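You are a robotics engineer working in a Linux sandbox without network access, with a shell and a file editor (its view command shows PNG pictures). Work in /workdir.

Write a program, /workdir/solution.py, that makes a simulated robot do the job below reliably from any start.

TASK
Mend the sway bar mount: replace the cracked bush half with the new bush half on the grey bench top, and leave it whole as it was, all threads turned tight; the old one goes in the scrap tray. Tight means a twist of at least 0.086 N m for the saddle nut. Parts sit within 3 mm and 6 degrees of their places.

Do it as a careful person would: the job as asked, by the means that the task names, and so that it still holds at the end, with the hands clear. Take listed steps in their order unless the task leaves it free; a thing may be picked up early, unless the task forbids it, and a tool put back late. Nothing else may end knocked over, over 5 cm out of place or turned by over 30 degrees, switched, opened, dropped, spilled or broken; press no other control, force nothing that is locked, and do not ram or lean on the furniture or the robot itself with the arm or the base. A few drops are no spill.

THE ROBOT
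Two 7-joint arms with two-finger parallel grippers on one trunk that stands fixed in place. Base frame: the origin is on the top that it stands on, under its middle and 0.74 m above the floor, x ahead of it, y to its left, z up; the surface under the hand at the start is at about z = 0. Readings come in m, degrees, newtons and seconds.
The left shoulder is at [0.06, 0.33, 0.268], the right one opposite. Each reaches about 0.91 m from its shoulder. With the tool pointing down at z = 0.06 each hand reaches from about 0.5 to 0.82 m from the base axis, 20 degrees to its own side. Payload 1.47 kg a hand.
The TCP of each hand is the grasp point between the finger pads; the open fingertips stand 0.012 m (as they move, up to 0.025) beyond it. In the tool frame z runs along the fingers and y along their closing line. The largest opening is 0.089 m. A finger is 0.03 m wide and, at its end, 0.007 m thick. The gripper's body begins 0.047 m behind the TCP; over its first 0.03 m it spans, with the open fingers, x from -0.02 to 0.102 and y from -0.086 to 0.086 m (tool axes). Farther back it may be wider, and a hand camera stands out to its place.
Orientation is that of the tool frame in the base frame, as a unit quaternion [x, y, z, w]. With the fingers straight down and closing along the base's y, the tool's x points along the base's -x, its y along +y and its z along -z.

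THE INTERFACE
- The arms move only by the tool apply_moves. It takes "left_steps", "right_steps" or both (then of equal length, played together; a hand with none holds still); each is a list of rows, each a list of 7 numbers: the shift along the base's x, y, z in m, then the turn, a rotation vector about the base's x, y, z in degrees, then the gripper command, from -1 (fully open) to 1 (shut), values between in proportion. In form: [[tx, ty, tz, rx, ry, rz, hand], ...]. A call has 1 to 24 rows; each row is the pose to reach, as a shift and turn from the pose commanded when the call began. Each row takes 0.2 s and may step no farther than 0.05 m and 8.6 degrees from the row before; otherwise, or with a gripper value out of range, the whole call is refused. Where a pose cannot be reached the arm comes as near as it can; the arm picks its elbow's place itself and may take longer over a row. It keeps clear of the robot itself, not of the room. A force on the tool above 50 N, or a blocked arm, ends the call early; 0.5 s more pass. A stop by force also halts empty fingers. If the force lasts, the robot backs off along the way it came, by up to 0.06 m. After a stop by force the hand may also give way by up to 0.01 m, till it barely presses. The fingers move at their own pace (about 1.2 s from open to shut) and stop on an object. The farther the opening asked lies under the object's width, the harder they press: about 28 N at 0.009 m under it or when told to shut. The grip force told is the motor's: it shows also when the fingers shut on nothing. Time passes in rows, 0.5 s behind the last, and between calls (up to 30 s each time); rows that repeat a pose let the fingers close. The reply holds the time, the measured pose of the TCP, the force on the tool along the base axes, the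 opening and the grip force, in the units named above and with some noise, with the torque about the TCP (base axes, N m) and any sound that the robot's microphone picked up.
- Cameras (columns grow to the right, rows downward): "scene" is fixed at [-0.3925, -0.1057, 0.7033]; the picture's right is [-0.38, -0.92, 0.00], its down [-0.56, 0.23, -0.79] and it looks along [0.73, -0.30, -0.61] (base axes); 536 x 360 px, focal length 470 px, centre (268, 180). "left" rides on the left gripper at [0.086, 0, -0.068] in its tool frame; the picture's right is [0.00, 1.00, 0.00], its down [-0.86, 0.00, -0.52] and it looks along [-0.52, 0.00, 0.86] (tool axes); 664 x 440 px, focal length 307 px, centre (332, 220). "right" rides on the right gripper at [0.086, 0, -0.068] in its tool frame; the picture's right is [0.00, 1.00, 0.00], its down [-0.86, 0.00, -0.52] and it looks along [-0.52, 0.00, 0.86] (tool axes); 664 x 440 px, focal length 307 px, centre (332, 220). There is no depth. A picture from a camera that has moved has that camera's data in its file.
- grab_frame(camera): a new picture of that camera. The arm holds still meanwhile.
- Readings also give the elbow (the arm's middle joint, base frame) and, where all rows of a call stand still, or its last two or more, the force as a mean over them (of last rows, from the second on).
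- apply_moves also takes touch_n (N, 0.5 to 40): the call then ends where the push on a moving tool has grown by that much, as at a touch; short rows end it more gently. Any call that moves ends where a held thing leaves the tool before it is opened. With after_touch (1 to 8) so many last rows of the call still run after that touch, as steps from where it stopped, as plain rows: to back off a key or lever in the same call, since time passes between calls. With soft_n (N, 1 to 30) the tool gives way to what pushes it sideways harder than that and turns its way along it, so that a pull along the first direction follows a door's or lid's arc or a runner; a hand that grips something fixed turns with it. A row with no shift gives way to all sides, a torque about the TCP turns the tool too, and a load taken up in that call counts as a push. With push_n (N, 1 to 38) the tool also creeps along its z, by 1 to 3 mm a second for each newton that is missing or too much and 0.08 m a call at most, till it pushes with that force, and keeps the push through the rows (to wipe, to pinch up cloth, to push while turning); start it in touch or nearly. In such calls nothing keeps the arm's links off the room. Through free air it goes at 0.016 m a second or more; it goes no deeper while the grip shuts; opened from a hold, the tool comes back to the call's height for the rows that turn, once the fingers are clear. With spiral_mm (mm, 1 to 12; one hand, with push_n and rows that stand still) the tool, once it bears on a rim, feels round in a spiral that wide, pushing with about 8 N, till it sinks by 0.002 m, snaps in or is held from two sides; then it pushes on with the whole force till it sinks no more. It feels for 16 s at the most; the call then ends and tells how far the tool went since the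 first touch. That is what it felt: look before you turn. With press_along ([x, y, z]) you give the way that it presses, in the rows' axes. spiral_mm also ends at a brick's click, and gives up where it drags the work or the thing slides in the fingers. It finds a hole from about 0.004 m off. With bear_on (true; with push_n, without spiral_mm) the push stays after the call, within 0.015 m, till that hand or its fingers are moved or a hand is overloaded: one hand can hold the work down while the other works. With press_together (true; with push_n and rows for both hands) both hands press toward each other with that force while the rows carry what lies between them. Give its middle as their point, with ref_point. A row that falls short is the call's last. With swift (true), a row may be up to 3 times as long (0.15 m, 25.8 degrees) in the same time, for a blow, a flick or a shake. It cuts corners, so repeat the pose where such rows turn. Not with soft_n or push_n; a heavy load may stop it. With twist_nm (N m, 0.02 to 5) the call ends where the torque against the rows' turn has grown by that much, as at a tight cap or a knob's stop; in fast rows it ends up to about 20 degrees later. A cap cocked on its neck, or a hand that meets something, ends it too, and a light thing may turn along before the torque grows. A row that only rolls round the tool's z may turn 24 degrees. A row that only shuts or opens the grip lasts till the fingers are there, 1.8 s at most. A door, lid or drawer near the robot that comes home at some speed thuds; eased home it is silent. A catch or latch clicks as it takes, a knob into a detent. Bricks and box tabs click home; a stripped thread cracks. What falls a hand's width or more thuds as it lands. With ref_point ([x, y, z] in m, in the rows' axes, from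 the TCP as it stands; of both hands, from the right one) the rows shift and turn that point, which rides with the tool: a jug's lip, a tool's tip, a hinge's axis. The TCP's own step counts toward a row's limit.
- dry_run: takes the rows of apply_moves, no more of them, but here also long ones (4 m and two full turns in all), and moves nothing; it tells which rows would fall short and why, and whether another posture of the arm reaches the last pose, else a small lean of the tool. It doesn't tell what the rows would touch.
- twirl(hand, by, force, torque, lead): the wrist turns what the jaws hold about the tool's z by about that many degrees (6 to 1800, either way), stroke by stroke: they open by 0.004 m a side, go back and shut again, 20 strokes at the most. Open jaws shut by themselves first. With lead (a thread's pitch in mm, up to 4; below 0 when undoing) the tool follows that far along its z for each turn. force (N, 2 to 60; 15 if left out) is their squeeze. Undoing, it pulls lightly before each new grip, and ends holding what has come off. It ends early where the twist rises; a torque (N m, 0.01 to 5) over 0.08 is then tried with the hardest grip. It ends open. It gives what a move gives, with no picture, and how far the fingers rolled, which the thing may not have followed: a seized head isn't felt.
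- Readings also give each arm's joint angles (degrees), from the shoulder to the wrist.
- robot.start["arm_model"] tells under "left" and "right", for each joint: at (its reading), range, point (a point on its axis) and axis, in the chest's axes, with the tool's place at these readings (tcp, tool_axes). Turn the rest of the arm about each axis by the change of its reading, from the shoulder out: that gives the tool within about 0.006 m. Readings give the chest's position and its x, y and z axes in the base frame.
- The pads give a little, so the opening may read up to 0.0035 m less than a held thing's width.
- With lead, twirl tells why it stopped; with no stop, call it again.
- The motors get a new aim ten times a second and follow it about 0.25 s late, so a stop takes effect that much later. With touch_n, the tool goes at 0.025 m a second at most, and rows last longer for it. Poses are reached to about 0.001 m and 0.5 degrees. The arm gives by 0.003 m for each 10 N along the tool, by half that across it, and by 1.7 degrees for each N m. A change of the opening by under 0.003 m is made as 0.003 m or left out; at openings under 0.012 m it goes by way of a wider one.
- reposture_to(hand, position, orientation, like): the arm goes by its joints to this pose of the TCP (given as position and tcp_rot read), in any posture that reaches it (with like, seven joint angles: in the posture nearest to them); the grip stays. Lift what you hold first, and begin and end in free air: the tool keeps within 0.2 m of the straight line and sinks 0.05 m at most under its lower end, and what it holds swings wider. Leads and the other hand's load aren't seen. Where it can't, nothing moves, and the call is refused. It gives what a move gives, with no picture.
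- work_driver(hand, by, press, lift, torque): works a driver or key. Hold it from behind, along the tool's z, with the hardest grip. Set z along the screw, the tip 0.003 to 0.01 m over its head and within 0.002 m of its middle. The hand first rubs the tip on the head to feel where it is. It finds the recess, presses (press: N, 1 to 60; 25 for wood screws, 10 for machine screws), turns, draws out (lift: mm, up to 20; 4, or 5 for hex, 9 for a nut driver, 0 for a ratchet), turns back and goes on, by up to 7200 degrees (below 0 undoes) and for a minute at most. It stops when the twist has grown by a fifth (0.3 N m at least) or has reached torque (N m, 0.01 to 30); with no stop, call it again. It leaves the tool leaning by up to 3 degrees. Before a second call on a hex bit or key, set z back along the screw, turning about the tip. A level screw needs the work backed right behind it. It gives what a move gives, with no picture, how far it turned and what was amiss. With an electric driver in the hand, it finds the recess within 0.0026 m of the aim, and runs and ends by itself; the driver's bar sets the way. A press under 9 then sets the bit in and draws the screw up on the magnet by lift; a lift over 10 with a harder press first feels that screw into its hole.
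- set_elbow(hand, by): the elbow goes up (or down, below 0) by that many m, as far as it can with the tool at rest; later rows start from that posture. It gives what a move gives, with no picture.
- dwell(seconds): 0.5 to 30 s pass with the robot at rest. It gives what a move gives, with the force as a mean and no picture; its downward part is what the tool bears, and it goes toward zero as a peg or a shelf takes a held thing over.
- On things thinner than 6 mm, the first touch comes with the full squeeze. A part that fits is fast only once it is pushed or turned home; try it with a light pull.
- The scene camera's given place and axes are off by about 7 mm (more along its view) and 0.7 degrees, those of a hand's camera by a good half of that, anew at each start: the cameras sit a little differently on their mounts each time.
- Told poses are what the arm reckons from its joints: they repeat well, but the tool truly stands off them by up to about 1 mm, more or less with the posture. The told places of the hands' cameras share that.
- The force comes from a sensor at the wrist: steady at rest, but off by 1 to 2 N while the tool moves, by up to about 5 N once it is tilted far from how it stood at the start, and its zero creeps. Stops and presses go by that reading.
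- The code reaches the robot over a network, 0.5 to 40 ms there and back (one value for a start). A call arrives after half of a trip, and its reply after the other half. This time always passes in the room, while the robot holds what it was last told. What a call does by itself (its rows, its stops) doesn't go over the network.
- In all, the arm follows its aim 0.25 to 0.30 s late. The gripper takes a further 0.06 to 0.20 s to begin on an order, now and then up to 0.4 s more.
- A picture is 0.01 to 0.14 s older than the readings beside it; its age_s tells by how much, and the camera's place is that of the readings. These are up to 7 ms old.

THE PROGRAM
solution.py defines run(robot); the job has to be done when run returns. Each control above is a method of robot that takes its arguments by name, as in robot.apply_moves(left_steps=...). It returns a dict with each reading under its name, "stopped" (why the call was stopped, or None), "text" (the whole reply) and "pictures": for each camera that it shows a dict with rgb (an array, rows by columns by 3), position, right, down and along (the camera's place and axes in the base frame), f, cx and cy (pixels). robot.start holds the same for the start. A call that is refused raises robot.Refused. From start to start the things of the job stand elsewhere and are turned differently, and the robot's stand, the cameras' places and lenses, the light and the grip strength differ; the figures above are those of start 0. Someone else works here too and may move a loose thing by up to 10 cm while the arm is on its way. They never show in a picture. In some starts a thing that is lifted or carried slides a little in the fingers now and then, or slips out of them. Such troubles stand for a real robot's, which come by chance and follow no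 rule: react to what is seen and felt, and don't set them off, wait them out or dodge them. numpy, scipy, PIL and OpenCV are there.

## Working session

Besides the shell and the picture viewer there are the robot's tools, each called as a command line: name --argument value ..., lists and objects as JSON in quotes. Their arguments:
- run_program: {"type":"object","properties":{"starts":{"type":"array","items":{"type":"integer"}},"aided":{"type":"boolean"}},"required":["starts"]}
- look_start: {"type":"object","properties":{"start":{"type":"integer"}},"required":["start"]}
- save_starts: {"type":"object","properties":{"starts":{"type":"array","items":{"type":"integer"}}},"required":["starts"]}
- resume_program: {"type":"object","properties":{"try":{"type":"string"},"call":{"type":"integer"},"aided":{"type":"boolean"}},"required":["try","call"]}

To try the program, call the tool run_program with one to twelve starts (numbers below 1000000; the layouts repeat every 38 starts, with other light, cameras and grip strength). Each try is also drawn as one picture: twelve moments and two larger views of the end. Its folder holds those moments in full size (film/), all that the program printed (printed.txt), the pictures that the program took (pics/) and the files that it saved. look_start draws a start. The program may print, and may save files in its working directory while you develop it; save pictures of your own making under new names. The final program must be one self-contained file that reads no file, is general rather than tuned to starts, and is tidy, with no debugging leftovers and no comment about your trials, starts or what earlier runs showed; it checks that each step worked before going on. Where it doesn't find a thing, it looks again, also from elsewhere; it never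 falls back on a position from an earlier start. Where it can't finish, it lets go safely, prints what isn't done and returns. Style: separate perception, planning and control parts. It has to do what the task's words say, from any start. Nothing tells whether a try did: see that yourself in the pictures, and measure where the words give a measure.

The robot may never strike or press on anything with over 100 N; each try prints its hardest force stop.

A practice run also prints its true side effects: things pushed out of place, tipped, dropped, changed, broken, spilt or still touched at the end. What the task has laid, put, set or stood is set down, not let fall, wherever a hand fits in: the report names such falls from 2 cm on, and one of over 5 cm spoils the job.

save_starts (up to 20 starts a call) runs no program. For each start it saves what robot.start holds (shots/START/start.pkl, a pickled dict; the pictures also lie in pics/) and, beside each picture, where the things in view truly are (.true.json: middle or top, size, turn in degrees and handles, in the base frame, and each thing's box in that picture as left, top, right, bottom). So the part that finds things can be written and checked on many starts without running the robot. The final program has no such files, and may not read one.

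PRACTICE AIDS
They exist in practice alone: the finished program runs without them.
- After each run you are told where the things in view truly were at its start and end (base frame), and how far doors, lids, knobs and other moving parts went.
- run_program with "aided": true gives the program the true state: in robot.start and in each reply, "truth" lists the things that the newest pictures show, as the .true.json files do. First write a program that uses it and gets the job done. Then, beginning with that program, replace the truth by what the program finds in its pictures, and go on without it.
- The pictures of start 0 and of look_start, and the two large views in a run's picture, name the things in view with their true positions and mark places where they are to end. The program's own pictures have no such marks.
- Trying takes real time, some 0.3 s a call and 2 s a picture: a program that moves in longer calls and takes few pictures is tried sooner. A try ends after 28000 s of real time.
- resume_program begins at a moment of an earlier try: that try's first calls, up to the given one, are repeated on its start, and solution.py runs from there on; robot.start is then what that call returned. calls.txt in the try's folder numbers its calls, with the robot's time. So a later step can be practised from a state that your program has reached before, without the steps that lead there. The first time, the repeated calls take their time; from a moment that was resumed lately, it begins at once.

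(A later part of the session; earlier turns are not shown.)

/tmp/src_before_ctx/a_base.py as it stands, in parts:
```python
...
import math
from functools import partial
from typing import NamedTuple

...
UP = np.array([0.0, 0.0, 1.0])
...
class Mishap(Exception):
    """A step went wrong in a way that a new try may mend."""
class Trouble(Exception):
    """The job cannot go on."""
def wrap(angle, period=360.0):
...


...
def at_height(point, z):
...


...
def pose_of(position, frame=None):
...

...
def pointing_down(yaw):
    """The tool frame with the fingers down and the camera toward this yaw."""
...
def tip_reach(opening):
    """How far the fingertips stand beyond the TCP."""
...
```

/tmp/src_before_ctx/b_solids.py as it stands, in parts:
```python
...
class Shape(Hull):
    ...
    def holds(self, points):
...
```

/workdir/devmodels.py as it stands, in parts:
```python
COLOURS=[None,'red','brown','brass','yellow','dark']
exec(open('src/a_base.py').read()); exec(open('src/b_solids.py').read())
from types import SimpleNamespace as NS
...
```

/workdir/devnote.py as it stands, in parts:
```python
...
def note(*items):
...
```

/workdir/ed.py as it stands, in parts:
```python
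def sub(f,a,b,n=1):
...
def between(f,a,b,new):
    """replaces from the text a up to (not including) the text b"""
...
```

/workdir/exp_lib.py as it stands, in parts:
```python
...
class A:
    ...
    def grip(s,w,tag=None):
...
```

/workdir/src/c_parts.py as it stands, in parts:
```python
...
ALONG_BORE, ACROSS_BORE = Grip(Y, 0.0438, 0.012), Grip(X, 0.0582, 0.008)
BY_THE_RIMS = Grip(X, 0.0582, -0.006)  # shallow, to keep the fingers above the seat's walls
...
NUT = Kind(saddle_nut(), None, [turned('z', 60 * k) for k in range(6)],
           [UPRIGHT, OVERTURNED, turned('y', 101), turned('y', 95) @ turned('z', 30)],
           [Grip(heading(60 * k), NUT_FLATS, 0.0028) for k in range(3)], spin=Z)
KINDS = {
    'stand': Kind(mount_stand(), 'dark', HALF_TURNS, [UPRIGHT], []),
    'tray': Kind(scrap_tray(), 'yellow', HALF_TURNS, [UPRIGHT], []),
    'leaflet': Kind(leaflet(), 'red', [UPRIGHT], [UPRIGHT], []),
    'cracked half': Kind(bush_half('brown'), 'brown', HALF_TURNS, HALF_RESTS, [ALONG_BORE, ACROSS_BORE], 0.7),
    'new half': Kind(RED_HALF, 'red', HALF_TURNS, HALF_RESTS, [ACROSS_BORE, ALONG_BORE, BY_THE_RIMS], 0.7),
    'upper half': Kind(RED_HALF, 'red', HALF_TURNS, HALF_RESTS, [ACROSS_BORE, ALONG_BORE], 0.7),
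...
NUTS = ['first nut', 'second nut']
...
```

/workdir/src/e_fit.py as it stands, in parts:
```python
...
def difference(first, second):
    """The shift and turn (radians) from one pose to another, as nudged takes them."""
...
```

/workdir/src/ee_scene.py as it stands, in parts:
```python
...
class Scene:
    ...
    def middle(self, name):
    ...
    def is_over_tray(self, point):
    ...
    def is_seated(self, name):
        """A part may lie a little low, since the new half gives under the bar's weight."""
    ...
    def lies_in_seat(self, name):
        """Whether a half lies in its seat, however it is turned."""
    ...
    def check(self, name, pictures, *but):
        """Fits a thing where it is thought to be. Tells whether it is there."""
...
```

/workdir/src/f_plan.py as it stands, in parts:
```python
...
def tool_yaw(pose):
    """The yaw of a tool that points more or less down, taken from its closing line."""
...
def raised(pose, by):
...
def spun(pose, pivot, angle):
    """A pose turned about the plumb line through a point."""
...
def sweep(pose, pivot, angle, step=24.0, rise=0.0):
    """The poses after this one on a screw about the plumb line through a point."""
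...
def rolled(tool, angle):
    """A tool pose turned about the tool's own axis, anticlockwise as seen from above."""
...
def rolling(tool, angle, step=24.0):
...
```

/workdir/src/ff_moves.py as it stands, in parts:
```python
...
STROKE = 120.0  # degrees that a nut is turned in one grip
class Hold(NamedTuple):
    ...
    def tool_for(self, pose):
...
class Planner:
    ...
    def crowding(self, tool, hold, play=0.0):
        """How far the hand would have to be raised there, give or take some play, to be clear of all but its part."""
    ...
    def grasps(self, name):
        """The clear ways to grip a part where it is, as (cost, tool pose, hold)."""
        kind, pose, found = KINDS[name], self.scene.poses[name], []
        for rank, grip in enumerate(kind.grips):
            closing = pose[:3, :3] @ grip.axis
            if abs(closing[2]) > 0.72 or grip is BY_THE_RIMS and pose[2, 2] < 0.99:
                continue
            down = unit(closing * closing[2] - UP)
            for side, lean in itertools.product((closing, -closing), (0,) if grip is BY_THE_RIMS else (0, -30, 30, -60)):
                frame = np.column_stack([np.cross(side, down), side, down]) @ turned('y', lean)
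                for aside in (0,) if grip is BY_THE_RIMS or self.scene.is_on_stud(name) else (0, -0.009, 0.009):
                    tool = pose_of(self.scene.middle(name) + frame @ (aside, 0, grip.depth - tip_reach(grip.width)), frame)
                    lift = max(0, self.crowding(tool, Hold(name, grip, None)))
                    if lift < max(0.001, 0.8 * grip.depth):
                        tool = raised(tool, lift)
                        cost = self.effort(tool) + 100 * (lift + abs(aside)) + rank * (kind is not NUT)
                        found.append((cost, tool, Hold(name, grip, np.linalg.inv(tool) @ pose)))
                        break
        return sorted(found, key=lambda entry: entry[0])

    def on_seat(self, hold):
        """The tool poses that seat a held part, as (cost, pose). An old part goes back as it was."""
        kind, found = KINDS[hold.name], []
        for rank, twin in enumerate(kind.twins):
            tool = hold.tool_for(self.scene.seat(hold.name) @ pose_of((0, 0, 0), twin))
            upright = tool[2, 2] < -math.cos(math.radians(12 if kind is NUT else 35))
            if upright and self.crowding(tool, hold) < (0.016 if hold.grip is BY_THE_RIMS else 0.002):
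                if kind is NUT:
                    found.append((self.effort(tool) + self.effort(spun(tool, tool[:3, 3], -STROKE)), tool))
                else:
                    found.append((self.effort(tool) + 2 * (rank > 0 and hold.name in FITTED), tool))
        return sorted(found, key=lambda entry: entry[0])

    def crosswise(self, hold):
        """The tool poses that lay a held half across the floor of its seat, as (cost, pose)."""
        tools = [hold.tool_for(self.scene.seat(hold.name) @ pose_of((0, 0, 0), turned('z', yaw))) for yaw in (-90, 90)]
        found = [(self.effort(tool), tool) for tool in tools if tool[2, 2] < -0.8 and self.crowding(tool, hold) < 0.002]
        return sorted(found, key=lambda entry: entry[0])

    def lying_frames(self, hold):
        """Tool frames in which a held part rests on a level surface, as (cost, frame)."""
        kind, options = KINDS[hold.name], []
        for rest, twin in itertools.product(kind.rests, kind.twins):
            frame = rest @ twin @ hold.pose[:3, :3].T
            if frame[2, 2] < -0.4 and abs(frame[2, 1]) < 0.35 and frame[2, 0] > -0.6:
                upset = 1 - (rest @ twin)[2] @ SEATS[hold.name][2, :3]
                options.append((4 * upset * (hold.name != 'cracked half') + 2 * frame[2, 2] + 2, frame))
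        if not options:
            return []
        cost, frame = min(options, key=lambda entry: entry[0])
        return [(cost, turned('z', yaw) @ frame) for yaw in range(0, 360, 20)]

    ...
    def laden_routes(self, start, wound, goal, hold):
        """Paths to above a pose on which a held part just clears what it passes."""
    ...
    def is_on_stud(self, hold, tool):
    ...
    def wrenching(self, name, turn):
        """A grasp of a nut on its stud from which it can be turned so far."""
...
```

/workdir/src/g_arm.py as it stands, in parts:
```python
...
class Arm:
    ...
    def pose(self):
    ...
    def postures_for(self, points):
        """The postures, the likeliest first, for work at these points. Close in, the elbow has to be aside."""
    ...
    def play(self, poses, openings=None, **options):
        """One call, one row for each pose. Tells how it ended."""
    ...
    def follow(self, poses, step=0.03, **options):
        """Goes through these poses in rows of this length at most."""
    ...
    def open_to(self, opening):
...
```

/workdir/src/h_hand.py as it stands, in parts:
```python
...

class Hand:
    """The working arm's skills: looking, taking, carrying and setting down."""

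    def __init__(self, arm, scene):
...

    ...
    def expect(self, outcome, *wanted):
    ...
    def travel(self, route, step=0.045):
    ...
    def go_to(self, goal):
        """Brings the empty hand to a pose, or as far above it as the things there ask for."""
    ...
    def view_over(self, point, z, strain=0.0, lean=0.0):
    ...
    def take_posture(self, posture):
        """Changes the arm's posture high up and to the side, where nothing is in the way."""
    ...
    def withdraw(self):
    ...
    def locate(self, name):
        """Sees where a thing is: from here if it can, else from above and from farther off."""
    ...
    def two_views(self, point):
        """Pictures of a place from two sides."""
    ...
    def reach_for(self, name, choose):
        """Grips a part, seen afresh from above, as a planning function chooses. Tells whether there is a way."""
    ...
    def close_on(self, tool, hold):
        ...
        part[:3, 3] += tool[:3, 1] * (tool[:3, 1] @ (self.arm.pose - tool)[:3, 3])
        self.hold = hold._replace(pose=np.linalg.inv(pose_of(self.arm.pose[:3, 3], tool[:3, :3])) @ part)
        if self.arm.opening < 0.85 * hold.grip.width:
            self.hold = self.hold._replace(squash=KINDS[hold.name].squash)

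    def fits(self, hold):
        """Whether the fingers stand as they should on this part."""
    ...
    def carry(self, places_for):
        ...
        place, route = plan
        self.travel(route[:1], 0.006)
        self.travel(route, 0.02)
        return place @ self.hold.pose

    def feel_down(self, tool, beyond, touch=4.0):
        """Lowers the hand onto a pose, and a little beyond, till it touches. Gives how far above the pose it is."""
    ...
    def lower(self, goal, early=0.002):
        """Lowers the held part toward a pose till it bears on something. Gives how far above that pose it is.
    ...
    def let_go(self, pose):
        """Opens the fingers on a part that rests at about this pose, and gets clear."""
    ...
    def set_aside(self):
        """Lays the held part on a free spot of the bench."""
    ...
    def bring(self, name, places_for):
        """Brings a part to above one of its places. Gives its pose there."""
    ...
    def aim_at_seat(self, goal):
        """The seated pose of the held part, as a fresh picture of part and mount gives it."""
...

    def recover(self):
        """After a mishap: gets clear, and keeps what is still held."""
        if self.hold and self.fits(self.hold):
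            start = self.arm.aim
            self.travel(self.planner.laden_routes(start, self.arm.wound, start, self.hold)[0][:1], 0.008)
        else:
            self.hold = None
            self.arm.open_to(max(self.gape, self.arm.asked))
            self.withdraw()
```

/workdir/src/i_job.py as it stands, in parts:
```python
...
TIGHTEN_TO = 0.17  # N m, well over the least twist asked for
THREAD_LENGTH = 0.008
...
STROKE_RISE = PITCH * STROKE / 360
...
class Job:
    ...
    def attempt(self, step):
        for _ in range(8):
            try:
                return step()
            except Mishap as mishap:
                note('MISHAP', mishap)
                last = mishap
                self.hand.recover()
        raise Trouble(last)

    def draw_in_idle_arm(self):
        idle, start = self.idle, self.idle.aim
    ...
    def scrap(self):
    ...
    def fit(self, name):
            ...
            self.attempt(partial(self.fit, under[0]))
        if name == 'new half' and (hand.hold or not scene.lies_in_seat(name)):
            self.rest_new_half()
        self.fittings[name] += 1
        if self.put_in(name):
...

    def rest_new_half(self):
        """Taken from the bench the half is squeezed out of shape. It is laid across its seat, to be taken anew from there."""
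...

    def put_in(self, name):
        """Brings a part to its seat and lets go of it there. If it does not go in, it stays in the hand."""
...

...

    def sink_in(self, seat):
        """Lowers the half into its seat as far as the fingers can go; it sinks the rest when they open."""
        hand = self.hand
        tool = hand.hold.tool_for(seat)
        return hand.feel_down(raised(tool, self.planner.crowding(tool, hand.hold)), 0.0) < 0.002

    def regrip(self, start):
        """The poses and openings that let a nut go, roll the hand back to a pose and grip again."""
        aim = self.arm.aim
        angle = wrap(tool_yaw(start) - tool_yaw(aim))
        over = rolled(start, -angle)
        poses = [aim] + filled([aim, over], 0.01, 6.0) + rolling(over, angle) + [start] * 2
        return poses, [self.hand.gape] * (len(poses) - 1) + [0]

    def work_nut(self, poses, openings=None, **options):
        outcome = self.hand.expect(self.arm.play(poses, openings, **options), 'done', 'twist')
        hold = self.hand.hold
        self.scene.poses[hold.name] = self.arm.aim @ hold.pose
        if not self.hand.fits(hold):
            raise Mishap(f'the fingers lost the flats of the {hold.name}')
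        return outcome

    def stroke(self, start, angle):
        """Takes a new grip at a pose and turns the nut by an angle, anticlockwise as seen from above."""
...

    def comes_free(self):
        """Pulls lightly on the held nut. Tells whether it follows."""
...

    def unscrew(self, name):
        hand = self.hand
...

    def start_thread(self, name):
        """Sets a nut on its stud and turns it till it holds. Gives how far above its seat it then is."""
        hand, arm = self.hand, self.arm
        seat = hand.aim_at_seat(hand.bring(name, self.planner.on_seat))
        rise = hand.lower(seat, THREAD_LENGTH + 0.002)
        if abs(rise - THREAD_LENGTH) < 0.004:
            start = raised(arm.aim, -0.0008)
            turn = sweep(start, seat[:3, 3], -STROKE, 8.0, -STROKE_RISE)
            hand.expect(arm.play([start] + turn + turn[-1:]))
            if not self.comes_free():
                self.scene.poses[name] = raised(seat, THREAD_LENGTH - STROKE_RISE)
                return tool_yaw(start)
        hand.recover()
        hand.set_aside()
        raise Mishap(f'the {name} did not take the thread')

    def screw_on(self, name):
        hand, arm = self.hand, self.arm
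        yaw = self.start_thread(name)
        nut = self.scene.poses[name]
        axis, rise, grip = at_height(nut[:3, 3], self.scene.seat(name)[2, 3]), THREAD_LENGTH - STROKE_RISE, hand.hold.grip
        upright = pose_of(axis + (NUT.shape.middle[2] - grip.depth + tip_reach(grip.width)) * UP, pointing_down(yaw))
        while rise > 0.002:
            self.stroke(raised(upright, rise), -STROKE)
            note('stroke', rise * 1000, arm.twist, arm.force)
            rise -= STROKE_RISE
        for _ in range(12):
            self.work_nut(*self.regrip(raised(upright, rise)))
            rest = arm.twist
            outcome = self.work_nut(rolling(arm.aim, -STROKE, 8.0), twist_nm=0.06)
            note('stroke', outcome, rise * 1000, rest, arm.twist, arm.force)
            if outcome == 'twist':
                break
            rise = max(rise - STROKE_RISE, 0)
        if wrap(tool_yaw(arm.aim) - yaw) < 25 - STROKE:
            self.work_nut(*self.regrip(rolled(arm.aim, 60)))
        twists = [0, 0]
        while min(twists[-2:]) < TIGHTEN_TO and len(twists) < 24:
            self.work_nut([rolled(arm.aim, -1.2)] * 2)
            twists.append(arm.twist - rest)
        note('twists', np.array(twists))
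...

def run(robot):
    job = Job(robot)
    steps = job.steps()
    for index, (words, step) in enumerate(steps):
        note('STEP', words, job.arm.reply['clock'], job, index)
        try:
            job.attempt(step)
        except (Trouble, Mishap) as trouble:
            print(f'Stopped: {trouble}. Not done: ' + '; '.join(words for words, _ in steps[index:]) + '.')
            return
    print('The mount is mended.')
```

```bash
cd /workdir && cp -r src /tmp/src_ctx2 && python3 - <<'P'
from ed import *
# --- no crosswise stage
between('ff_moves.py','    def crosswise(self, hold):','    def lying_frames','')
between('i_job.py','    def rest_new_half(self):','    def put_in(self','')
sub('i_job.py',"""        if name == 'new half' and (hand.hold or not scene.lies_in_seat(name)):
            self.rest_new_half()
""","")
sub('c_parts.py',"[ACROSS_BORE, ALONG_BORE, BY_THE_RIMS], 0.7)","[BY_THE_RIMS, ACROSS_BORE, ALONG_BORE], 0.7)")
sub('ff_moves.py',"""        kind, pose, found = KINDS[name], self.scene.poses[name], []
""","""        kind, pose, found = KINDS[name], self.scene.poses[name], []
        squash = 1.0 if self.scene.lies_in_seat(name) else kind.squash
""")
sub('ff_moves.py',"found.append((cost, tool, Hold(name, grip, np.linalg.inv(tool) @ pose)))","found.append((cost, tool, Hold(name, grip, np.linalg.inv(tool) @ pose, squash)))")
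sub('ff_moves.py',"""        kind, found = KINDS[hold.name], []
        for rank, twin in enumerate(kind.twins):
""","""        kind, found = KINDS[hold.name], []
        if hold.grip is ALONG_BORE and hold.squash < 1:
            return []  # its flanges would not pass the sides of the seat
        for rank, twin in enumerate(kind.twins):
""")
sub('h_hand.py',"""        self.hold = hold._replace(pose=np.linalg.inv(pose_of(self.arm.pose[:3, 3], tool[:3, :3])) @ part)
        if self.arm.opening < 0.85 * hold.grip.width:
            self.hold = self.hold._replace(squash=KINDS[hold.name].squash)
""","""        self.hold = hold._replace(pose=np.linalg.inv(pose_of(self.arm.pose[:3, 3], tool[:3, :3])) @ part,
                                  squash=KINDS[hold.name].squash if self.arm.opening < 0.85 * hold.grip.width else 1.0)
""")
between('i_job.py','    def sink_in(self','    def regrip(self','''    def sink_in(self, seat):
        """Lowers the half into its seat as far as the fingers can go; it sinks the rest when they open.

        Its flanges have to be seen in line with the seat first, or they would jam as it springs open.
        """
        hand = self.hand
        for tolerance in (0.0006, 0.0007, 0.0009, 0.0012):
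            tool = hand.hold.tool_for(seat)
            if hand.feel_down(raised(tool, self.planner.crowding(tool, hand.hold)), 0.0) > 0.002:
                return False
            seat = hand.aim_at_seat(seat)
            off = difference(seat, self.scene.poses[hand.hold.name])
            note('in line', 1000 * off[:3] @ seat[:3, :3], np.degrees(off[3:]) @ seat[:3, :3])
            if abs(off[:3] @ seat[:3, 1]) + 0.015 * abs(off[5]) < tolerance:
                return True
        return False

''')
P
grep -n "lies_in_seat" src/*.py; ls runs | tail -8; grep -n "held upper\|grip upper" runs/033*/log.txt runs/025*/log.txt | head -20
```

```text
src/ee_scene.py:45:    def lies_in_seat(self, name):
src/ff_moves.py:41:        squash = 1.0 if self.scene.lies_in_seat(name) else kind.squash
028_start0
029_start0
030_start0
031_start0
032_start0
033_start0
034_start0
x20
runs/033_start0/log.txt:88:grip upper half 0.0451 23.8 [0.0, 0.1, 2.7] -2.6374 [0.1, 0.1, 1.5]
runs/033_start0/log.txt:90:held upper half [ 0.2074 -0.2602  0.0739] y134.7 t175.0 e0.59 c0.97 n128 s0.72 0.0451 22.7 [-7.4, -0.1, 8.4, -2.5, 85.3, 5.6]
runs/033_start0/log.txt:100:grip upper half 0.058 25.0 [0.1, -0.6, 3.4] 76.5997 [-0.4, 0.2, 1.5]
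runs/033_start0/log.txt:102:held upper half [ 0.2118 -0.255   0.0785] y135.4 t179.8 e0.75 c0.83 n146 s0.78 0.058 25.2 [-0.3, -0.1, -0.1, 4.2, -0.4, -7.9]
runs/033_start0/log.txt:112:grip upper half 0.058 27.6 [1.8, -0.9, 0.5] 78.4813 [-0.3, -0.1, 0.7]
runs/033_start0/log.txt:114:held upper half [ 0.2115 -0.255   0.0798] y135.1 t179.7 e0.84 c0.91 n141 s0.86 0.058 27.6 [-0.5, -0.1, -0.0, 2.4, -5.9, -8.1]
runs/025_start0/log.txt:26:grip upper half 0.0305 [0.3, 0.7, 2.2] 85.8602 [0.6, 0.5, 1.0]
runs/025_start0/log.txt:28:held upper half [ 0.3042 -0.1657  0.0108] y-59.8 t179.7 e0.84 c0.90 n95 s0.86 [-0.0, 0.0, -0.1, 0.7, 1.9, -5.9]
runs/025_start0/log.txt:36:grip upper half 0.0403 [-0.2, 0.3, 2.5] 55.7174 [0.2, -0.4, 1.7]
runs/025_start0/log.txt:39:held upper half [ 0.2125 -0.2559  0.0798] y-44.6 t179.6 e0.84 c0.90 n124 s0.86 [0.1, -0.0, -0.1, 0.7, 3.6, -3.4]
runs/025_start0/log.txt:52:grip upper half 0.058 [0.2, -0.1, 0.8] 79.1599 [-0.4844, 0.5397, -0.3225]
runs/025_start0/log.txt:55:held upper half [ 0.2122 -0.2546  0.0765] y-44.4 t179.7 e0.86 c0.91 n141 s0.87 [0.0, -0.0, -0.1, 8.1, 4.6, -7.8]
runs/025_start0/log.txt:66:grip upper half 0.058 [0.0, 0.0, 0.7] 78.8863 [-0.7, -0.5, 0.0]
runs/025_start0/log.txt:69:held upper half [ 0.2113 -0.255   0.0769] y-44.4 t179.8 e0.84 c0.91 n140 s0.86 [-0.2, -0.0, -0.1, 1.7, -1.8, -1.6]
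```

```bash
cd /workdir && python3 - <<'P'
from ed import *
sub('ff_moves.py',"""        if hold.grip is ALONG_BORE and hold.squash < 1:
            return []  # its flanges would not pass the sides of the seat
""","""        if hold.squash < 1 and (hold.grip is ALONG_BORE or abs(hold.pose[:3, 3] @ hold.pose[:3, 1]) > 0.004):
            return []  # a squeezed half goes in only if it is held between its flanges
""")
# --- lift guard
sub('h_hand.py',"""        self.travel(route[:1], 0.006)
        self.travel(route, 0.02)
        return place @ self.hold.pose
""","""        self.lift_to(route[0])
        self.travel(route, 0.02)
        return place @ self.hold.pose

    def lift_to(self, tool):
        \"\"\"Raises the held part. One that does not come is left where it is.\"\"\"
        start = self.arm.aim
        if self.expect(self.arm.follow([tool], 0.005, touch_n=HARDEST_PULL), 'done', 'touch', 'blocked') != 'done':
            name = self.hold.name
            self.arm.follow([start], 0.004, touch_n=HARDEST_PULL)
            self.let_go(self.scene.poses[name])
            raise Mishap(f'the {name} is stuck')
""")
sub('h_hand.py',"""class Hand:
""","""HARDEST_PULL = 38.0  # N


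class Hand:
""")
between('h_hand.py','    def recover(self):',None,'''    def recover(self):
        """After a mishap: gets clear, and keeps what is still held."""
        if self.hold and self.fits(self.hold):
            start = self.arm.aim
            self.lift_to(self.planner.laden_routes(start, self.arm.wound, start, self.hold)[0][0])
        else:
            self.hold = None
            self.arm.open_to(max(self.gape, self.arm.asked))
            self.withdraw()

    def stand_down(self):
        """Lays down what is held, on a free spot or else on what is under it, and gets clear."""
        failures = Mishap, Trouble, self.arm.robot.Refused
        with suppress(*failures):
            if self.hold:
                self.set_aside()
        with suppress(*failures):
            if self.hold:
                self.arm.follow([pose_of(at_height(self.arm.aim[:3, 3], 0.025), self.arm.aim[:3, :3])], 0.003, touch_n=4)
            self.hold = None
            self.recover()
''')
sub('a_base.py',"from functools import partial\n","from contextlib import suppress\nfrom functools import partial\n")
sub('i_job.py',"""        for _ in range(8):
            try:
                return step()
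            except Mishap as mishap:
                note('MISHAP', mishap)
                last = mishap
                self.hand.recover()
        raise Trouble(last)
""","""        for _ in range(8):
            try:
                return step()
            except (Mishap, self.arm.robot.Refused) as mishap:
                note('MISHAP', mishap)
                last = mishap
            with suppress(Mishap):
                self.hand.recover()
        raise Trouble(last)
""")
between('i_job.py','    def work_nut(self','    def stroke(self','''    def work_nut(self, poses, openings=None, **options):
        outcome, hold = self.arm.play(poses, openings, **options), self.hand.hold
        self.scene.poses[hold.name] = self.arm.aim @ hold.pose
        if outcome not in ('done', 'twist') or not self.hand.fits(hold):
            self.hand.hold = None
            raise Mishap(f'the fingers lost the flats of the {hold.name}')
        return outcome

''')
between('i_job.py','    def unscrew(self','        start = self.arm.aim\n        for _ in range(24)','''    def grip_on_stud(self, name, turn):
        """Grips a nut on its stud so that it can be turned so far."""
        if not self.hand.reach_for(name, lambda: self.planner.wrenching(name, turn)):
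            postures = self.arm.postures_for([self.scene.middle(name)])
            self.hand.take_posture(postures[postures.index(self.arm.posture) - 2])
            raise Mishap(f'the {name} is out of reach')

    def unscrew(self, name):
        self.grip_on_stud(name, STROKE)
''')
between('i_job.py','    def start_thread(self','def run(robot)','''    def start_thread(self, name):
        """Sets a nut on its stud and turns it till it holds. Gives the hand's yaw before that turn."""
        hand, arm = self.hand, self.arm
        seat = hand.aim_at_seat(hand.bring(name, self.planner.on_seat))
        rise = hand.lower(seat, THREAD_LENGTH + 0.002)
        if abs(rise - THREAD_LENGTH) < 0.004:
            start = raised(arm.aim, -0.0008)
            turn = sweep(start, seat[:3, 3], -STROKE, 8.0, -STROKE_RISE)
            hand.expect(arm.play([start] + turn + turn[-1:]))
            if not self.comes_free():
                self.scene.poses[name] = raised(spun(seat, seat[:3, 3], -STROKE), THREAD_LENGTH - STROKE_RISE)
                return tool_yaw(start)
        hand.set_aside()
        raise Mishap(f'the {name} did not take the thread')

    def run_down(self, upright, rise):
        """Turns the gripped nut down from this far above its seat till it bears. Gives the twist's zero."""
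        while rise > 0.002:
            self.stroke(raised(upright, rise), -STROKE)
            note('stroke', rise * 1000, self.arm.twist, self.arm.force)
            rise -= STROKE_RISE
        for _ in range(14):
            self.work_nut(*self.regrip(raised(upright, rise)))
            rest = self.arm.twist
            outcome = self.work_nut(rolling(self.arm.aim, -STROKE, 8.0), twist_nm=0.06)
            note('stroke', outcome, rise * 1000, rest, self.arm.twist, self.arm.force)
            if outcome == 'twist':
                break
            rise = max(rise - STROKE_RISE, 0)
        return rest

    def tighten(self, rest):
        """Turns the gripped nut on in small steps. Tells whether it has come tight."""
        twists = [0, 0]
        while min(twists[-2:]) < TIGHTEN_TO and len(twists) < 24:
            self.work_nut([rolled(self.arm.aim, -1.2)] * 2)
            twists.append(self.arm.twist - rest)
        note('twists', np.array(twists))
        return min(twists[-2:]) >= TIGHTEN_TO

    def screw_on(self, name):
        hand, scene = self.hand, self.scene
        if scene.is_on_stud(name) and not hand.hold:
            self.grip_on_stud(name, -STROKE)
            yaw = tool_yaw(self.arm.aim)
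        else:
            yaw = self.start_thread(name)
        seat, grip = scene.seat(name), hand.hold.grip
        upright = pose_of(seat[:3, 3] + (NUT.shape.middle[2] - grip.depth + tip_reach(grip.width)) * UP, pointing_down(yaw))
        rest = self.run_down(upright, max((scene.poses[name] - seat)[2, 3], 0))
        if wrap(tool_yaw(self.arm.aim) - yaw) < 25 - STROKE:
            self.work_nut(*self.regrip(rolled(self.arm.aim, 60)))
        tight = self.tighten(rest)
        hand.let_go(pose_of(seat[:3, 3], scene.poses[name][:3, :3]))
        hand.locate(name)
        if not tight or not scene.is_seated(name):
            raise Mishap(f'the {name} is not tight on its seat')

    def inspect(self):
        """Sees that the cracked half still lies in the tray, and that the mount is whole."""
        hand, scene = self.hand, self.scene
        hand.go_to(hand.view_over(scene.middle('tray'), 0.2))
        for name in ('tray', 'cracked half'):
            hand.locate(name)
        if not scene.is_over_tray(scene.middle('cracked half')):
            self.scrap()
        pictures = hand.two_views(scene.middle('stand'))
        hand.travel([raised(self.arm.aim, 0.1)])
        for name in ['clamp', 'bar'] + NUTS:
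            if not (scene.check(name, pictures) and scene.is_seated(name)):
                raise Trouble(f'the {name} is not seen in its place')


''')
between('i_job.py','def run(robot)',None,'''def run(robot):
    job = Job(robot)
    steps = job.steps()
    for index, (words, step) in enumerate(steps):
        note('STEP', words, job.arm.reply['clock'], job, index)
        try:
            job.attempt(step)
        except Trouble as trouble:
            job.hand.stand_down()
            print(f'Stopped: {trouble}. Not done: ' + '; '.join(words for words, _ in steps[index:]) + '.')
            return
    print('The mount is mended.')
''')
P
./build.sh devnote.py
```

```text
2028 lines
```

run_program --starts '[0,3,10,15,27,12]'

```text
start 0: the program ran to its end; ended at 730 s after 373 calls; force stops 0; side effects: none; picture: runs/035_start0/film.png
truly, at the start (base frame, m): bush half middle [0.204, -0.476, 0.014], turned 85.0 degrees; bar stub middle [0.212, -0.255, 0.048], turned -45.0 degrees; bush half middle [0.212, -0.255, 0.063], turned -45.0 degrees; saddle clamp middle [0.212, -0.255, 0.066], turned -45.0 degrees; saddle nut middle [0.165, -0.208, 0.061], turned -45.0 degrees; saddle nut middle [0.259, -0.301, 0.061], turned -45.0 degrees; cracked bush half middle [0.212, -0.255, 0.034], turned -45.0 degrees; tray top [0.422, -0.352, 0.004], turned 152.0 degrees; leaflet middle [0.404, -0.029, 0.133], turned -42.0 degrees; scrap tray middle [0.422, -0.352, 0.015], turned 152.0 degrees
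truly, at the end (base frame, m): bush half middle [0.212, -0.254, 0.034], turned -45.0 degrees; bar stub middle [0.213, -0.254, 0.047], turned -45.0 degrees; bush half middle [0.213, -0.254, 0.061], turned -45.0 degrees; saddle clamp middle [0.213, -0.255, 0.066], turned -45.0 degrees; saddle nut middle [0.165, -0.208, 0.061], turned 107.0 degrees; saddle nut middle [0.259, -0.301, 0.061], turned -77.0 degrees; cracked bush half middle [0.417, -0.351, 0.018], turned -60.0 degrees; tray top [0.422, -0.352, 0.004], turned 152.0 degrees; scrap tray middle [0.422, -0.352, 0.015], turned 152.0 degrees; leaflet middle [0.404, -0.029, 0.133], turned -42.0 degrees
MISHAP the bar does not sit right
The mount is mended.

start 3: the program ran to its end; ended at 708 s after 361 calls; force stops 0; side effects: none; picture: runs/035_start3/film.png
truly, at the start (base frame, m): bush half middle [0.248, -0.391, 0.014], turned -146.0 degrees; bar stub middle [0.212, -0.255, 0.048], turned -45.0 degrees; bush half middle [0.212, -0.255, 0.063], turned -45.0 degrees; saddle clamp middle [0.212, -0.255, 0.066], turned -45.0 degrees; saddle nut middle [0.165, -0.208, 0.061], turned -45.0 degrees; saddle nut middle [0.259, -0.301, 0.061], turned -45.0 degrees; cracked bush half middle [0.212, -0.255, 0.034], turned -45.0 degrees; tray top [0.532, -0.321, 0.004], turned -70.0 degrees; leaflet middle [0.342, -0.043, 0.133], turned -44.0 degrees; scrap tray middle [0.532, -0.321, 0.015], turned -70.0 degrees
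truly, at the end (base frame, m): bush half middle [0.212, -0.254, 0.034], turned -45.0 degrees; bar stub middle [0.212, -0.255, 0.047], turned -45.0 degrees; bush half middle [0.212, -0.254, 0.061], turned -45.0 degrees; saddle clamp middle [0.212, -0.254, 0.066], turned -45.0 degrees; saddle nut middle [0.165, -0.208, 0.061], turned 44.0 degrees; saddle nut middle [0.259, -0.301, 0.061], turned -76.0 degrees; cracked bush half middle [0.529, -0.321, 0.018], turned -60.0 degrees; tray top [0.532, -0.321, 0.004], turned -70.0 degrees; leaflet middle [0.342, -0.043, 0.133], turned -44.0 degrees; scrap tray middle [0.532, -0.321, 0.015], turned -70.0 degrees
MISHAP a move ended as short
The mount is mended.

start 10: the program ran to its end; ended at 735 s after 375 calls; force stops 0; side effects: none; picture: runs/035_start10/film.png
truly, at the start (base frame, m): bush half middle [0.256, -0.373, 0.014], turned -52.0 degrees; bar stub middle [0.177, -0.219, 0.048], turned -45.0 degrees; bush half middle [0.177, -0.219, 0.063], turned -45.0 degrees; saddle clamp middle [0.177, -0.219, 0.066], turned -45.0 degrees; saddle nut middle [0.13, -0.173, 0.061], turned -45.0 degrees; saddle nut middle [0.223, -0.266, 0.061], turned -45.0 degrees; cracked bush half middle [0.177, -0.219, 0.034], turned -45.0 degrees; tray top [0.427, -0.452, 0.004], turned -23.0 degrees; leaflet middle [0.288, 0.0, 0.133], turned -57.0 degrees; scrap tray middle [0.427, -0.452, 0.015], turned -23.0 degrees
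truly, at the end (base frame, m): bush half middle [0.177, -0.219, 0.034], turned 135.0 degrees; bar stub middle [0.177, -0.219, 0.047], turned -45.0 degrees; bush half middle [0.177, -0.219, 0.061], turned -45.0 degrees; saddle clamp middle [0.178, -0.219, 0.066], turned -45.0 degrees; saddle nut middle [0.13, -0.173, 0.061], turned 44.0 degrees; saddle nut middle [0.223, -0.266, 0.061], turned -83.0 degrees; cracked bush half middle [0.422, -0.447, 0.018], turned -80.0 degrees; tray top [0.427, -0.452, 0.004], turned -23.0 degrees; leaflet middle [0.288, 0.0, 0.133], turned -57.0 degrees; scrap tray middle [0.427, -0.452, 0.015], turned -23.0 degrees
The mount is mended.

start 15: the program ran to its end; ended at 323 s after 161 calls; force stops 0; side effects: none; picture: runs/035_start15/film.png
truly, at the start (base frame, m): bush half middle [0.193, -0.396, 0.014], turned 58.0 degrees; bar stub middle [0.212, -0.255, 0.048], turned -45.0 degrees; bush half middle [0.212, -0.255, 0.063], turned -45.0 degrees; saddle clamp middle [0.212, -0.255, 0.066], turned -45.0 degrees; saddle nut middle [0.165, -0.208, 0.061], turned -45.0 degrees; saddle nut middle [0.259, -0.301, 0.061], turned -45.0 degrees; cracked bush half middle [0.212, -0.255, 0.034], turned -45.0 degrees; tray top [0.376, -0.437, 0.004], turned -61.0 degrees; leaflet middle [0.344, -0.101, 0.133], turned -51.0 degrees; scrap tray middle [0.376, -0.437, 0.015], turned -61.0 degrees
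truly, at the end (base frame, m): 
Stopped: there is no place to lay the bar. Not done: take the bar off; lay the cracked half in the tray; fit the new half; fit the bar; fit the upper half; fit the clamp; tighten the first nut; tighten the second nut; check the mount.

start 27: the program ran to its end; ended at 135 s after 160 calls; force stops 0; side effects: none; picture: runs/035_start27/film.png
truly, at the start (base frame, m): bush half middle [0.109, -0.007, 0.014], turned -107.0 degrees; bar stub middle [0.17, 0.17, 0.048], turned -90.0 degrees; bush half middle [0.17, 0.17, 0.063], turned -90.0 degrees; saddle clamp middle [0.17, 0.17, 0.066], turned -90.0 degrees; saddle nut middle [0.17, 0.236, 0.061], turned -90.0 degrees; saddle nut middle [0.17, 0.104, 0.061], turned -90.0 degrees; tray top [0.236, -0.177, 0.004], turned -73.0 degrees; leaflet middle [0.464, 0.248, 0.133], turned -79.0 degrees; scrap tray middle [0.236, -0.177, 0.015], turned -73.0 degrees
truly, at the end (base frame, m): bush half middle [0.109, -0.007, 0.014], turned -107.0 degrees; bar stub middle [0.17, 0.17, 0.048], turned -90.0 degrees; bush half middle [0.17, 0.17, 0.063], turned -90.0 degrees; saddle clamp middle [0.17, 0.17, 0.066], turned -90.0 degrees; saddle nut middle [0.17, 0.236, 0.061], turned -90.0 degrees; saddle nut middle [0.17, 0.104, 0.061], turned -90.0 degrees; cracked bush half middle [0.17, 0.17, 0.034], turned -90.0 degrees; tray top [0.236, -0.177, 0.004], turned -73.0 degrees
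MISHAP the first nut is out of reach
MISHAP the first nut is out of reach
MISHAP the first nut is out of reach
MISHAP the first nut is out of reach
MISHAP the first nut is out of reach
MISHAP the first nut is out of reach
MISHAP the first nut is out of reach
MISHAP the first nut is out of reach
Stopped: the first nut is out of reach. Not done: take the first nut off; take the second nut off; take the clamp off; take the upper half off; take the bar off; lay the cracked half in the tray; fit the new half; fit the bar; fit the upper half; fit the clamp; tighten the first nut; tighten the second nut; check the mount.

start 12: the program ran to its end; ended at 464 s after 378 calls; force stops 0; side effects: none; picture: runs/035_start12/film.png
truly, at the start (base frame, m): bush half middle [0.015, -0.206, 0.014], turned 133.0 degrees; bar stub middle [0.17, 0.07, 0.048], turned -90.0 degrees; bush half middle [0.17, 0.07, 0.063], turned -90.0 degrees; saddle clamp middle [0.17, 0.07, 0.066], turned -90.0 degrees; saddle nut middle [0.17, 0.136, 0.061], turned -90.0 degrees; saddle nut middle [0.17, 0.004, 0.061], turned -90.0 degrees; tray top [0.185, -0.115, 0.004], turned -174.0 degrees; leaflet middle [0.502, 0.159, 0.133], turned -89.0 degrees; scrap tray middle [0.185, -0.115, 0.015], turned -174.0 degrees
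truly, at the end (base frame, m): 
Stopped: the new half is out of reach. Not done: fit the new half; fit the bar; fit the upper half; fit the clamp; tighten the first nut; tighten the second nut; check the mount.
```

```bash
cd /workdir; cp solution.py /tmp/sol_035.py; grep -v "^pic" runs/035_start15/log.txt | sed -n '/STEP take the clamp/,$p' | cut -c1-230; tail -1 runs/035_start0/log.txt; grep "^pic" runs/035_start0/log.txt | tail -1
```

```text
STEP take the clamp off 246.9 5
no: [0.2077, -0.2591, 0.0764] -101 right hand would fall short: row 7, 8, 9 (row 7: the arm would meet the robot's body; short by 0.038 m and 5.0 degrees; no clear posture reaches the last pose from here; it does with the tool tur
no: [0.2077, -0.2591, 0.0764] -101 right hand would fall short: row 9, 10, 11 (row 9: the arm would meet the robot's body; short by 0.016 m and 5.0 degrees; no clear posture reaches the last pose from here; it does with the tool t
no: [0.2077, -0.2591, 0.0764] -101 right hand would fall short: row 8, 9 (row 8: the arm would meet the robot's body; short by 0.02 m and 10.0 degrees; no clear posture reaches the last pose from here; it does with the tool turned
no: [0.2077, -0.2591, 0.0764] 79 right hand would fall short: row 3, 4, 5, 6, 7, 8, 9, 10 (row 3: the arm would meet the robot's body; short by 0.03 m and 11.0 degrees; no clear posture reaches the last pose from here; it does wit
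no: [0.2077, -0.2591, 0.0764] 79 right hand would fall short: row 7, 8, 9, 10 (row 7: the arm would meet the robot's body; short by 0.013 m and 7.0 degrees; no clear posture reaches the last pose from here; it does with the tool t
no: [0.2077, -0.2591, 0.0764] 79 right hand would fall short: row 9, 10, 11, 12 (row 9: the arm would meet the robot's body; short by 0.021 m and 11.0 degrees; no clear posture reaches the last pose from here; it does with the too
no: [0.092, -0.1348, 0.0289] -51 right hand would fall short: row 22 (row 22: joint 1 at its end (1 is at the shoulder); short by 0.008 m and 0.0 degrees; another posture of the arm reaches the last pose)
no: [0.092, -0.1348, 0.0289] -51 right hand would fall short: row 19 (row 19: joint 1 at its end (1 is at the shoulder); short by 0.008 m and 0.0 degrees; another posture of the arm reaches the last pose)
no: [0.032, -0.1199, 0.0289] 52 right hand would fall short: row 22, 23 (row 22: joint 1, 5 at its end (1 is at the shoulder); short by 0.017 m and 2.0 degrees; no clear posture reaches the last pose from here; it does with the to
no: [0.032, -0.1199, 0.0289] 52 right hand would fall short: row 20, 21, 22 (row 20: joint 1, 5 at its end (1 is at the shoulder); short by 0.01 m and 1.0 degrees; no clear posture reaches the last pose from here; it does with the
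clamp [ 0.2118 -0.2544  0.0491] y-45.1 t0.1 e0.91 c0.99 n259 s0.94
grip clamp 0.0691 27.6 [0.37, 0.37, 0.07] 78.3757 [-0.8, -0.4, 0.3]
no: [0.0911, -0.1339, 0.0292] -51 right hand would fall short: row 12 (row 12: joint 1 at its end (1 is at the shoulder); short by 0.009 m and 0.0 degrees; another posture of the arm reaches the last pose)
no: [0.0911, -0.1339, 0.0292] -51 right hand would fall short: row 9 (row 9: joint 1 at its end (1 is at the shoulder); short by 0.009 m and 0.0 degrees; another posture of the arm reaches the last pose)
no: [0.0318, -0.1201, 0.0292] 52 right hand would fall short: row 11, 12 (row 11: joint 1, 5 at its end (1 is at the shoulder); short by 0.017 m and 2.0 degrees; no clear posture reaches the last pose from here; it does with the t
no: [0.0318, -0.1201, 0.0292] 52 right hand would fall short: row 10, 11, 12 (row 10: joint 1, 5 at its end (1 is at the shoulder); short by 0.01 m and 1.0 degrees; no clear posture reaches the last pose from here; it does with th
held clamp [ 0.0013 -0.1639  0.0098] y-39.8 t0.4 e0.85 c0.96 n279 s0.88 0.0691 [0.2, -0.1, -0.3, -0.4, 8.8, 0.3]
down touch [0.1, -1.5, 0.6] [-1.0, 0.5, -0.8]
clamp [ 0.0019 -0.1656  0.    ] y-39.8 t0.0 e0.87 c1.00 n310 s0.91
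STEP take the upper half off 273.1 6
upper half [ 0.212  -0.2545  0.0487] y134.6 t179.9 e0.77 c1.00 n146 s0.84
grip upper half 0.0579 26.8 [0.15, 0.31, -0.11] 78.1543 [0.3881, 0.0141, -0.5007]
held upper half [ 0.5119 -0.3887  0.0803] y19.6 t179.7 e0.87 c1.00 n142 s0.91 0.0579 [-0.7, -0.0, -0.0, -5.9, 0.6, 1.1]
down touch [0.5988, -0.3071, -0.2283] [0.5, -0.1, 0.2]
upper half [ 5.130e-01 -3.904e-01 -1.000e-04] y19.8 t180.0 e0.88 c0.98 n180 s0.91
STEP take the bar off 308.0 7
bar [ 0.2113 -0.2539  0.0482] y-45.3 t4.1 e0.84 c0.94 n213 s0.87
grip bar 0.0608 27.8 [2.1, -0.1, 1.6] -5.2502 [-0.3164, 0.1803, 0.4961]
no: [0.0879, -0.085, 0.0572] 76 right hand would fall short: row 13, 14, 15, 16, 17, 18, 19 (row 13: joint 1 at its end (1 is at the shoulder); short by 0.053 m and 13.0 degrees; another posture of the arm reaches the last pose)
no: [0.0879, -0.085, 0.0572] 76 right hand would fall short: row 12, 13, 14, 15, 16, 17, 18 (row 12: joint 1 at its end (1 is at the shoulder); short by 0.043 m and 11.0 degrees; another posture of the arm reaches the last pose)
no: [0.0879, -0.085, 0.0572] 76 right hand would fall short: row 13, 14, 15, 16, 17, 18, 19 (row 13: joint 1 at its end (1 is at the shoulder); short by 0.053 m and 13.0 degrees; another posture of the arm reaches the last pose)
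no: [0.0879, -0.085, 0.0572] 76 right hand would fall short: row 12, 13, 14, 15, 16, 17, 18 (row 12: joint 1 at its end (1 is at the shoulder); short by 0.043 m and 11.0 degrees; another posture of the arm reaches the last pose)
second nut [ 0.2589 -0.3017  0.0537] y-76.9 t0.1 e0.78 c0.78 n230 s0.78
pic t=728.9 real=853
```

```bash
cd /workdir && grep -v "^pic" runs/035_start27/log.txt | cut -c1-330 | head -40
```

```text
STEP find the things 0.0 0
mount [ 1.669e-01  1.696e-01 -1.000e-04] y94.1 t0.0 e0.49 c0.76 n2104 s0.58
leaflet [ 0.4625  0.2522 -0.002 ] y-78.9 t0.2 e0.74 c0.62 n187 s0.70
tray [ 0.2363 -0.166  -0.    ] y107.0 t0.0 e0.64 c0.84 n295 s0.71
new half [ 0.1077 -0.004   0.0287] y73.0 t0.0 e0.71 c0.95 n182 s0.79
STEP make room 12.2 1
idle [-124.6, -3.2, -13.4, 70.5, -0.5, 112.5, 157.8] [0.0298, 0.352, 0.563]
STEP measure the mount 12.2 2
view [ 0.1648  0.1702 -0.0102] y-89.9 t0.4 e0.82 c0.89 n877 s0.84
view [ 0.1679  0.1731 -0.0007] y-90.0 t0.1 e0.78 c0.96 n1066 s0.84
view [ 0.1698  0.1691 -0.0003] y-89.9 t0.1 e0.82 c0.93 n889 s0.85
view [0.1706 0.1703 0.0005] y-90.0 t0.6 e0.78 c0.93 n1060 s0.83
view [ 0.1702  0.1694 -0.0003] y-89.8 t0.3 e0.81 c0.99 n881 s0.87
view [0.1703 0.1699 0.0002] y-89.8 t0.4 e0.82 c0.89 n876 s0.84
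view [ 1.706e-01  1.698e-01 -1.000e-04] y-89.9 t0.1 e0.78 c0.96 n1066 s0.84
view [ 0.1702  0.1693 -0.0002] y-89.9 t0.3 e0.81 c0.93 n889 s0.85
view [0.1705 0.1702 0.0004] y-89.8 t0.5 e0.78 c0.93 n1060 s0.83
view [ 0.1704  0.1695 -0.0002] y-89.9 t0.2 e0.81 c0.98 n881 s0.87
mount at [0.1704, 0.1698, 0.0] -89.8639 [4.2, 1.3, -11.1, -1.4, 3.9, -0.4]
STEP take the first nut off 44.9 3
no: [0.1704, 0.2357, 0.0827] 101 right hand would fall short: row 5, 6, 7, 8 (row 5: the arm would meet the other arm; short by 0.016 m and 7.0 degrees; another posture of the arm reaches the last pose)
no: [0.1704, 0.2358, 0.0827] -19 right hand would fall short: row 8, 9 (row 8: the arm would meet the robot's body; short by 0.0 m and 13.0 degrees; no clear posture reaches the last pose from here; it does with the tool turned by [7.0, 13.0, 0.0] degrees about the base axes)
no: [0.1704, 0.2358, 0.0827] 161 right hand would fall short: row 1, 2, 3, 4, 5, 6 (row 1: the arm would meet the other arm; short by 0.024 m and 4.0 degrees; no clear posture reaches the last pose from here; it does with the tool turned by [-4.0, 14.0, 0.0] degrees about the base axes)
no: [0.1704, 0.2357, 0.0827] -79 right hand would fall short: row 4, 5, 6, 7, 8 (row 4: the arm would meet the other arm; short by 0.011 m and 23.0 degrees; another posture of the arm reaches the last pose)
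posture elbow left [-133.7, -26.6, 73.7, 94.3, -154.4, -93.4, 89.6]
MISHAP the first nut is out of reach
no: [0.1704, 0.2357, 0.0827] 41 right hand would fall short: row 14, 15, 16, 17, 18 (row 14: the arm would meet the other arm; short by 0.047 m and 4.0 degrees; another posture of the arm reaches the last pose)
no: [0.1704, 0.2357, 0.0827] 41 right hand would fall short: row 15, 16, 17, 18, 19 (row 15: the arm would meet the other arm; short by 0.046 m and 4.0 degrees; another posture of the arm reaches the last pose)
no: [0.1704, 0.2357, 0.0827] 41 right hand would fall short: row 10, 12, 13, 14, 15, 16 (row 10: the arm would meet the robot's body; short by 0.025 m and 5.0 degrees; another posture of the arm reaches the last pose)
no: [0.1704, 0.2358, 0.0827] 101 right hand would fall short: row 18, 19, 20, 21, 22, 23, 24 (row 18: the arm would meet the other arm; short by 0.01 m and 0.0 degrees; no clear posture reaches the last pose from here; it does with the tool turned by [-4.0, 14.0, 0.0] degrees about the base a
no: [0.1704, 0.2358, 0.0827] 101 right hand would fall short: row 15, 16, 17, 18, 19, 20, 21 (row 15: the arm would meet the other arm; short by 0.012 m and 0.0 degrees; no clear posture reaches the last pose from here; it does with the tool turned by [-4.0, 14.0, 0.0] degrees about the base 
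no: [0.1704, 0.2358, 0.0827] 101 right hand would fall short: row 5, 14, 15, 16, 17, 18, 19, 20 (row 5: the arm would meet the robot's body; short by 0.021 m and 6.0 degrees; no clear posture reaches the last pose from here; it does with the tool turned by [-4.0, 14.0, 0.0] degrees about the 
no: [0.1704, 0.2357, 0.0827] -139 right hand would fall short: row 16, 17, 18, 19, 20 (row 16: the arm would meet the other arm; short by 0.054 m and 6.0 degrees; another posture of the arm reaches the last pose)
no: [0.1704, 0.2357, 0.0827] -139 right hand would fall short: row 20, 21, 22, 23, 24 (row 20: the arm would meet the other arm; short by 0.051 m and 6.0 degrees; another posture of the arm reaches the last pose)
no: [0.1704, 0.2357, 0.0827] -139 right hand would fall short: row 17, 18, 19, 20, 21 (row 17: the arm would meet the other arm; short by 0.05 m and 6.0 degrees; another posture of the arm reaches the last pose)
no: [0.1704, 0.2358, 0.0827] -79 right hand would fall short: row 17, 18, 19, 20, 21, 22, 23, 24 (row 17: the arm would meet the other arm; short by 0.01 m and 2.0 degrees; no clear posture reaches the last pose from here; it does with the tool turned by [8.0, 13.0, 0.0] degrees about the bas
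no: [0.1704, 0.2358, 0.0827] -79 right hand would fall short: row 18, 19, 20, 21, 22, 23, 24 (row 18: the arm would meet the other arm; short by 0.008 m and 2.0 degrees; no clear posture reaches the last pose from here; it does with the tool turned by [8.0, 13.0, 0.0] degrees about the base a
no: [0.1704, 0.2358, 0.0827] -79 right hand would fall short: row 11, 17, 18, 19, 20, 21, 22, 23, 24 (row 11: the arm would meet the robot's body; short by 0.005 m and 2.0 degrees; no clear posture reaches the last pose from here; it does with the tool turned by [8.0, 13.0, 0.0] degrees about
posture elbow right [75.4, -29.9, -71.6, 94.9, 151.4, -94.7, -86.1]
MISHAP the first nut is out of reach
```

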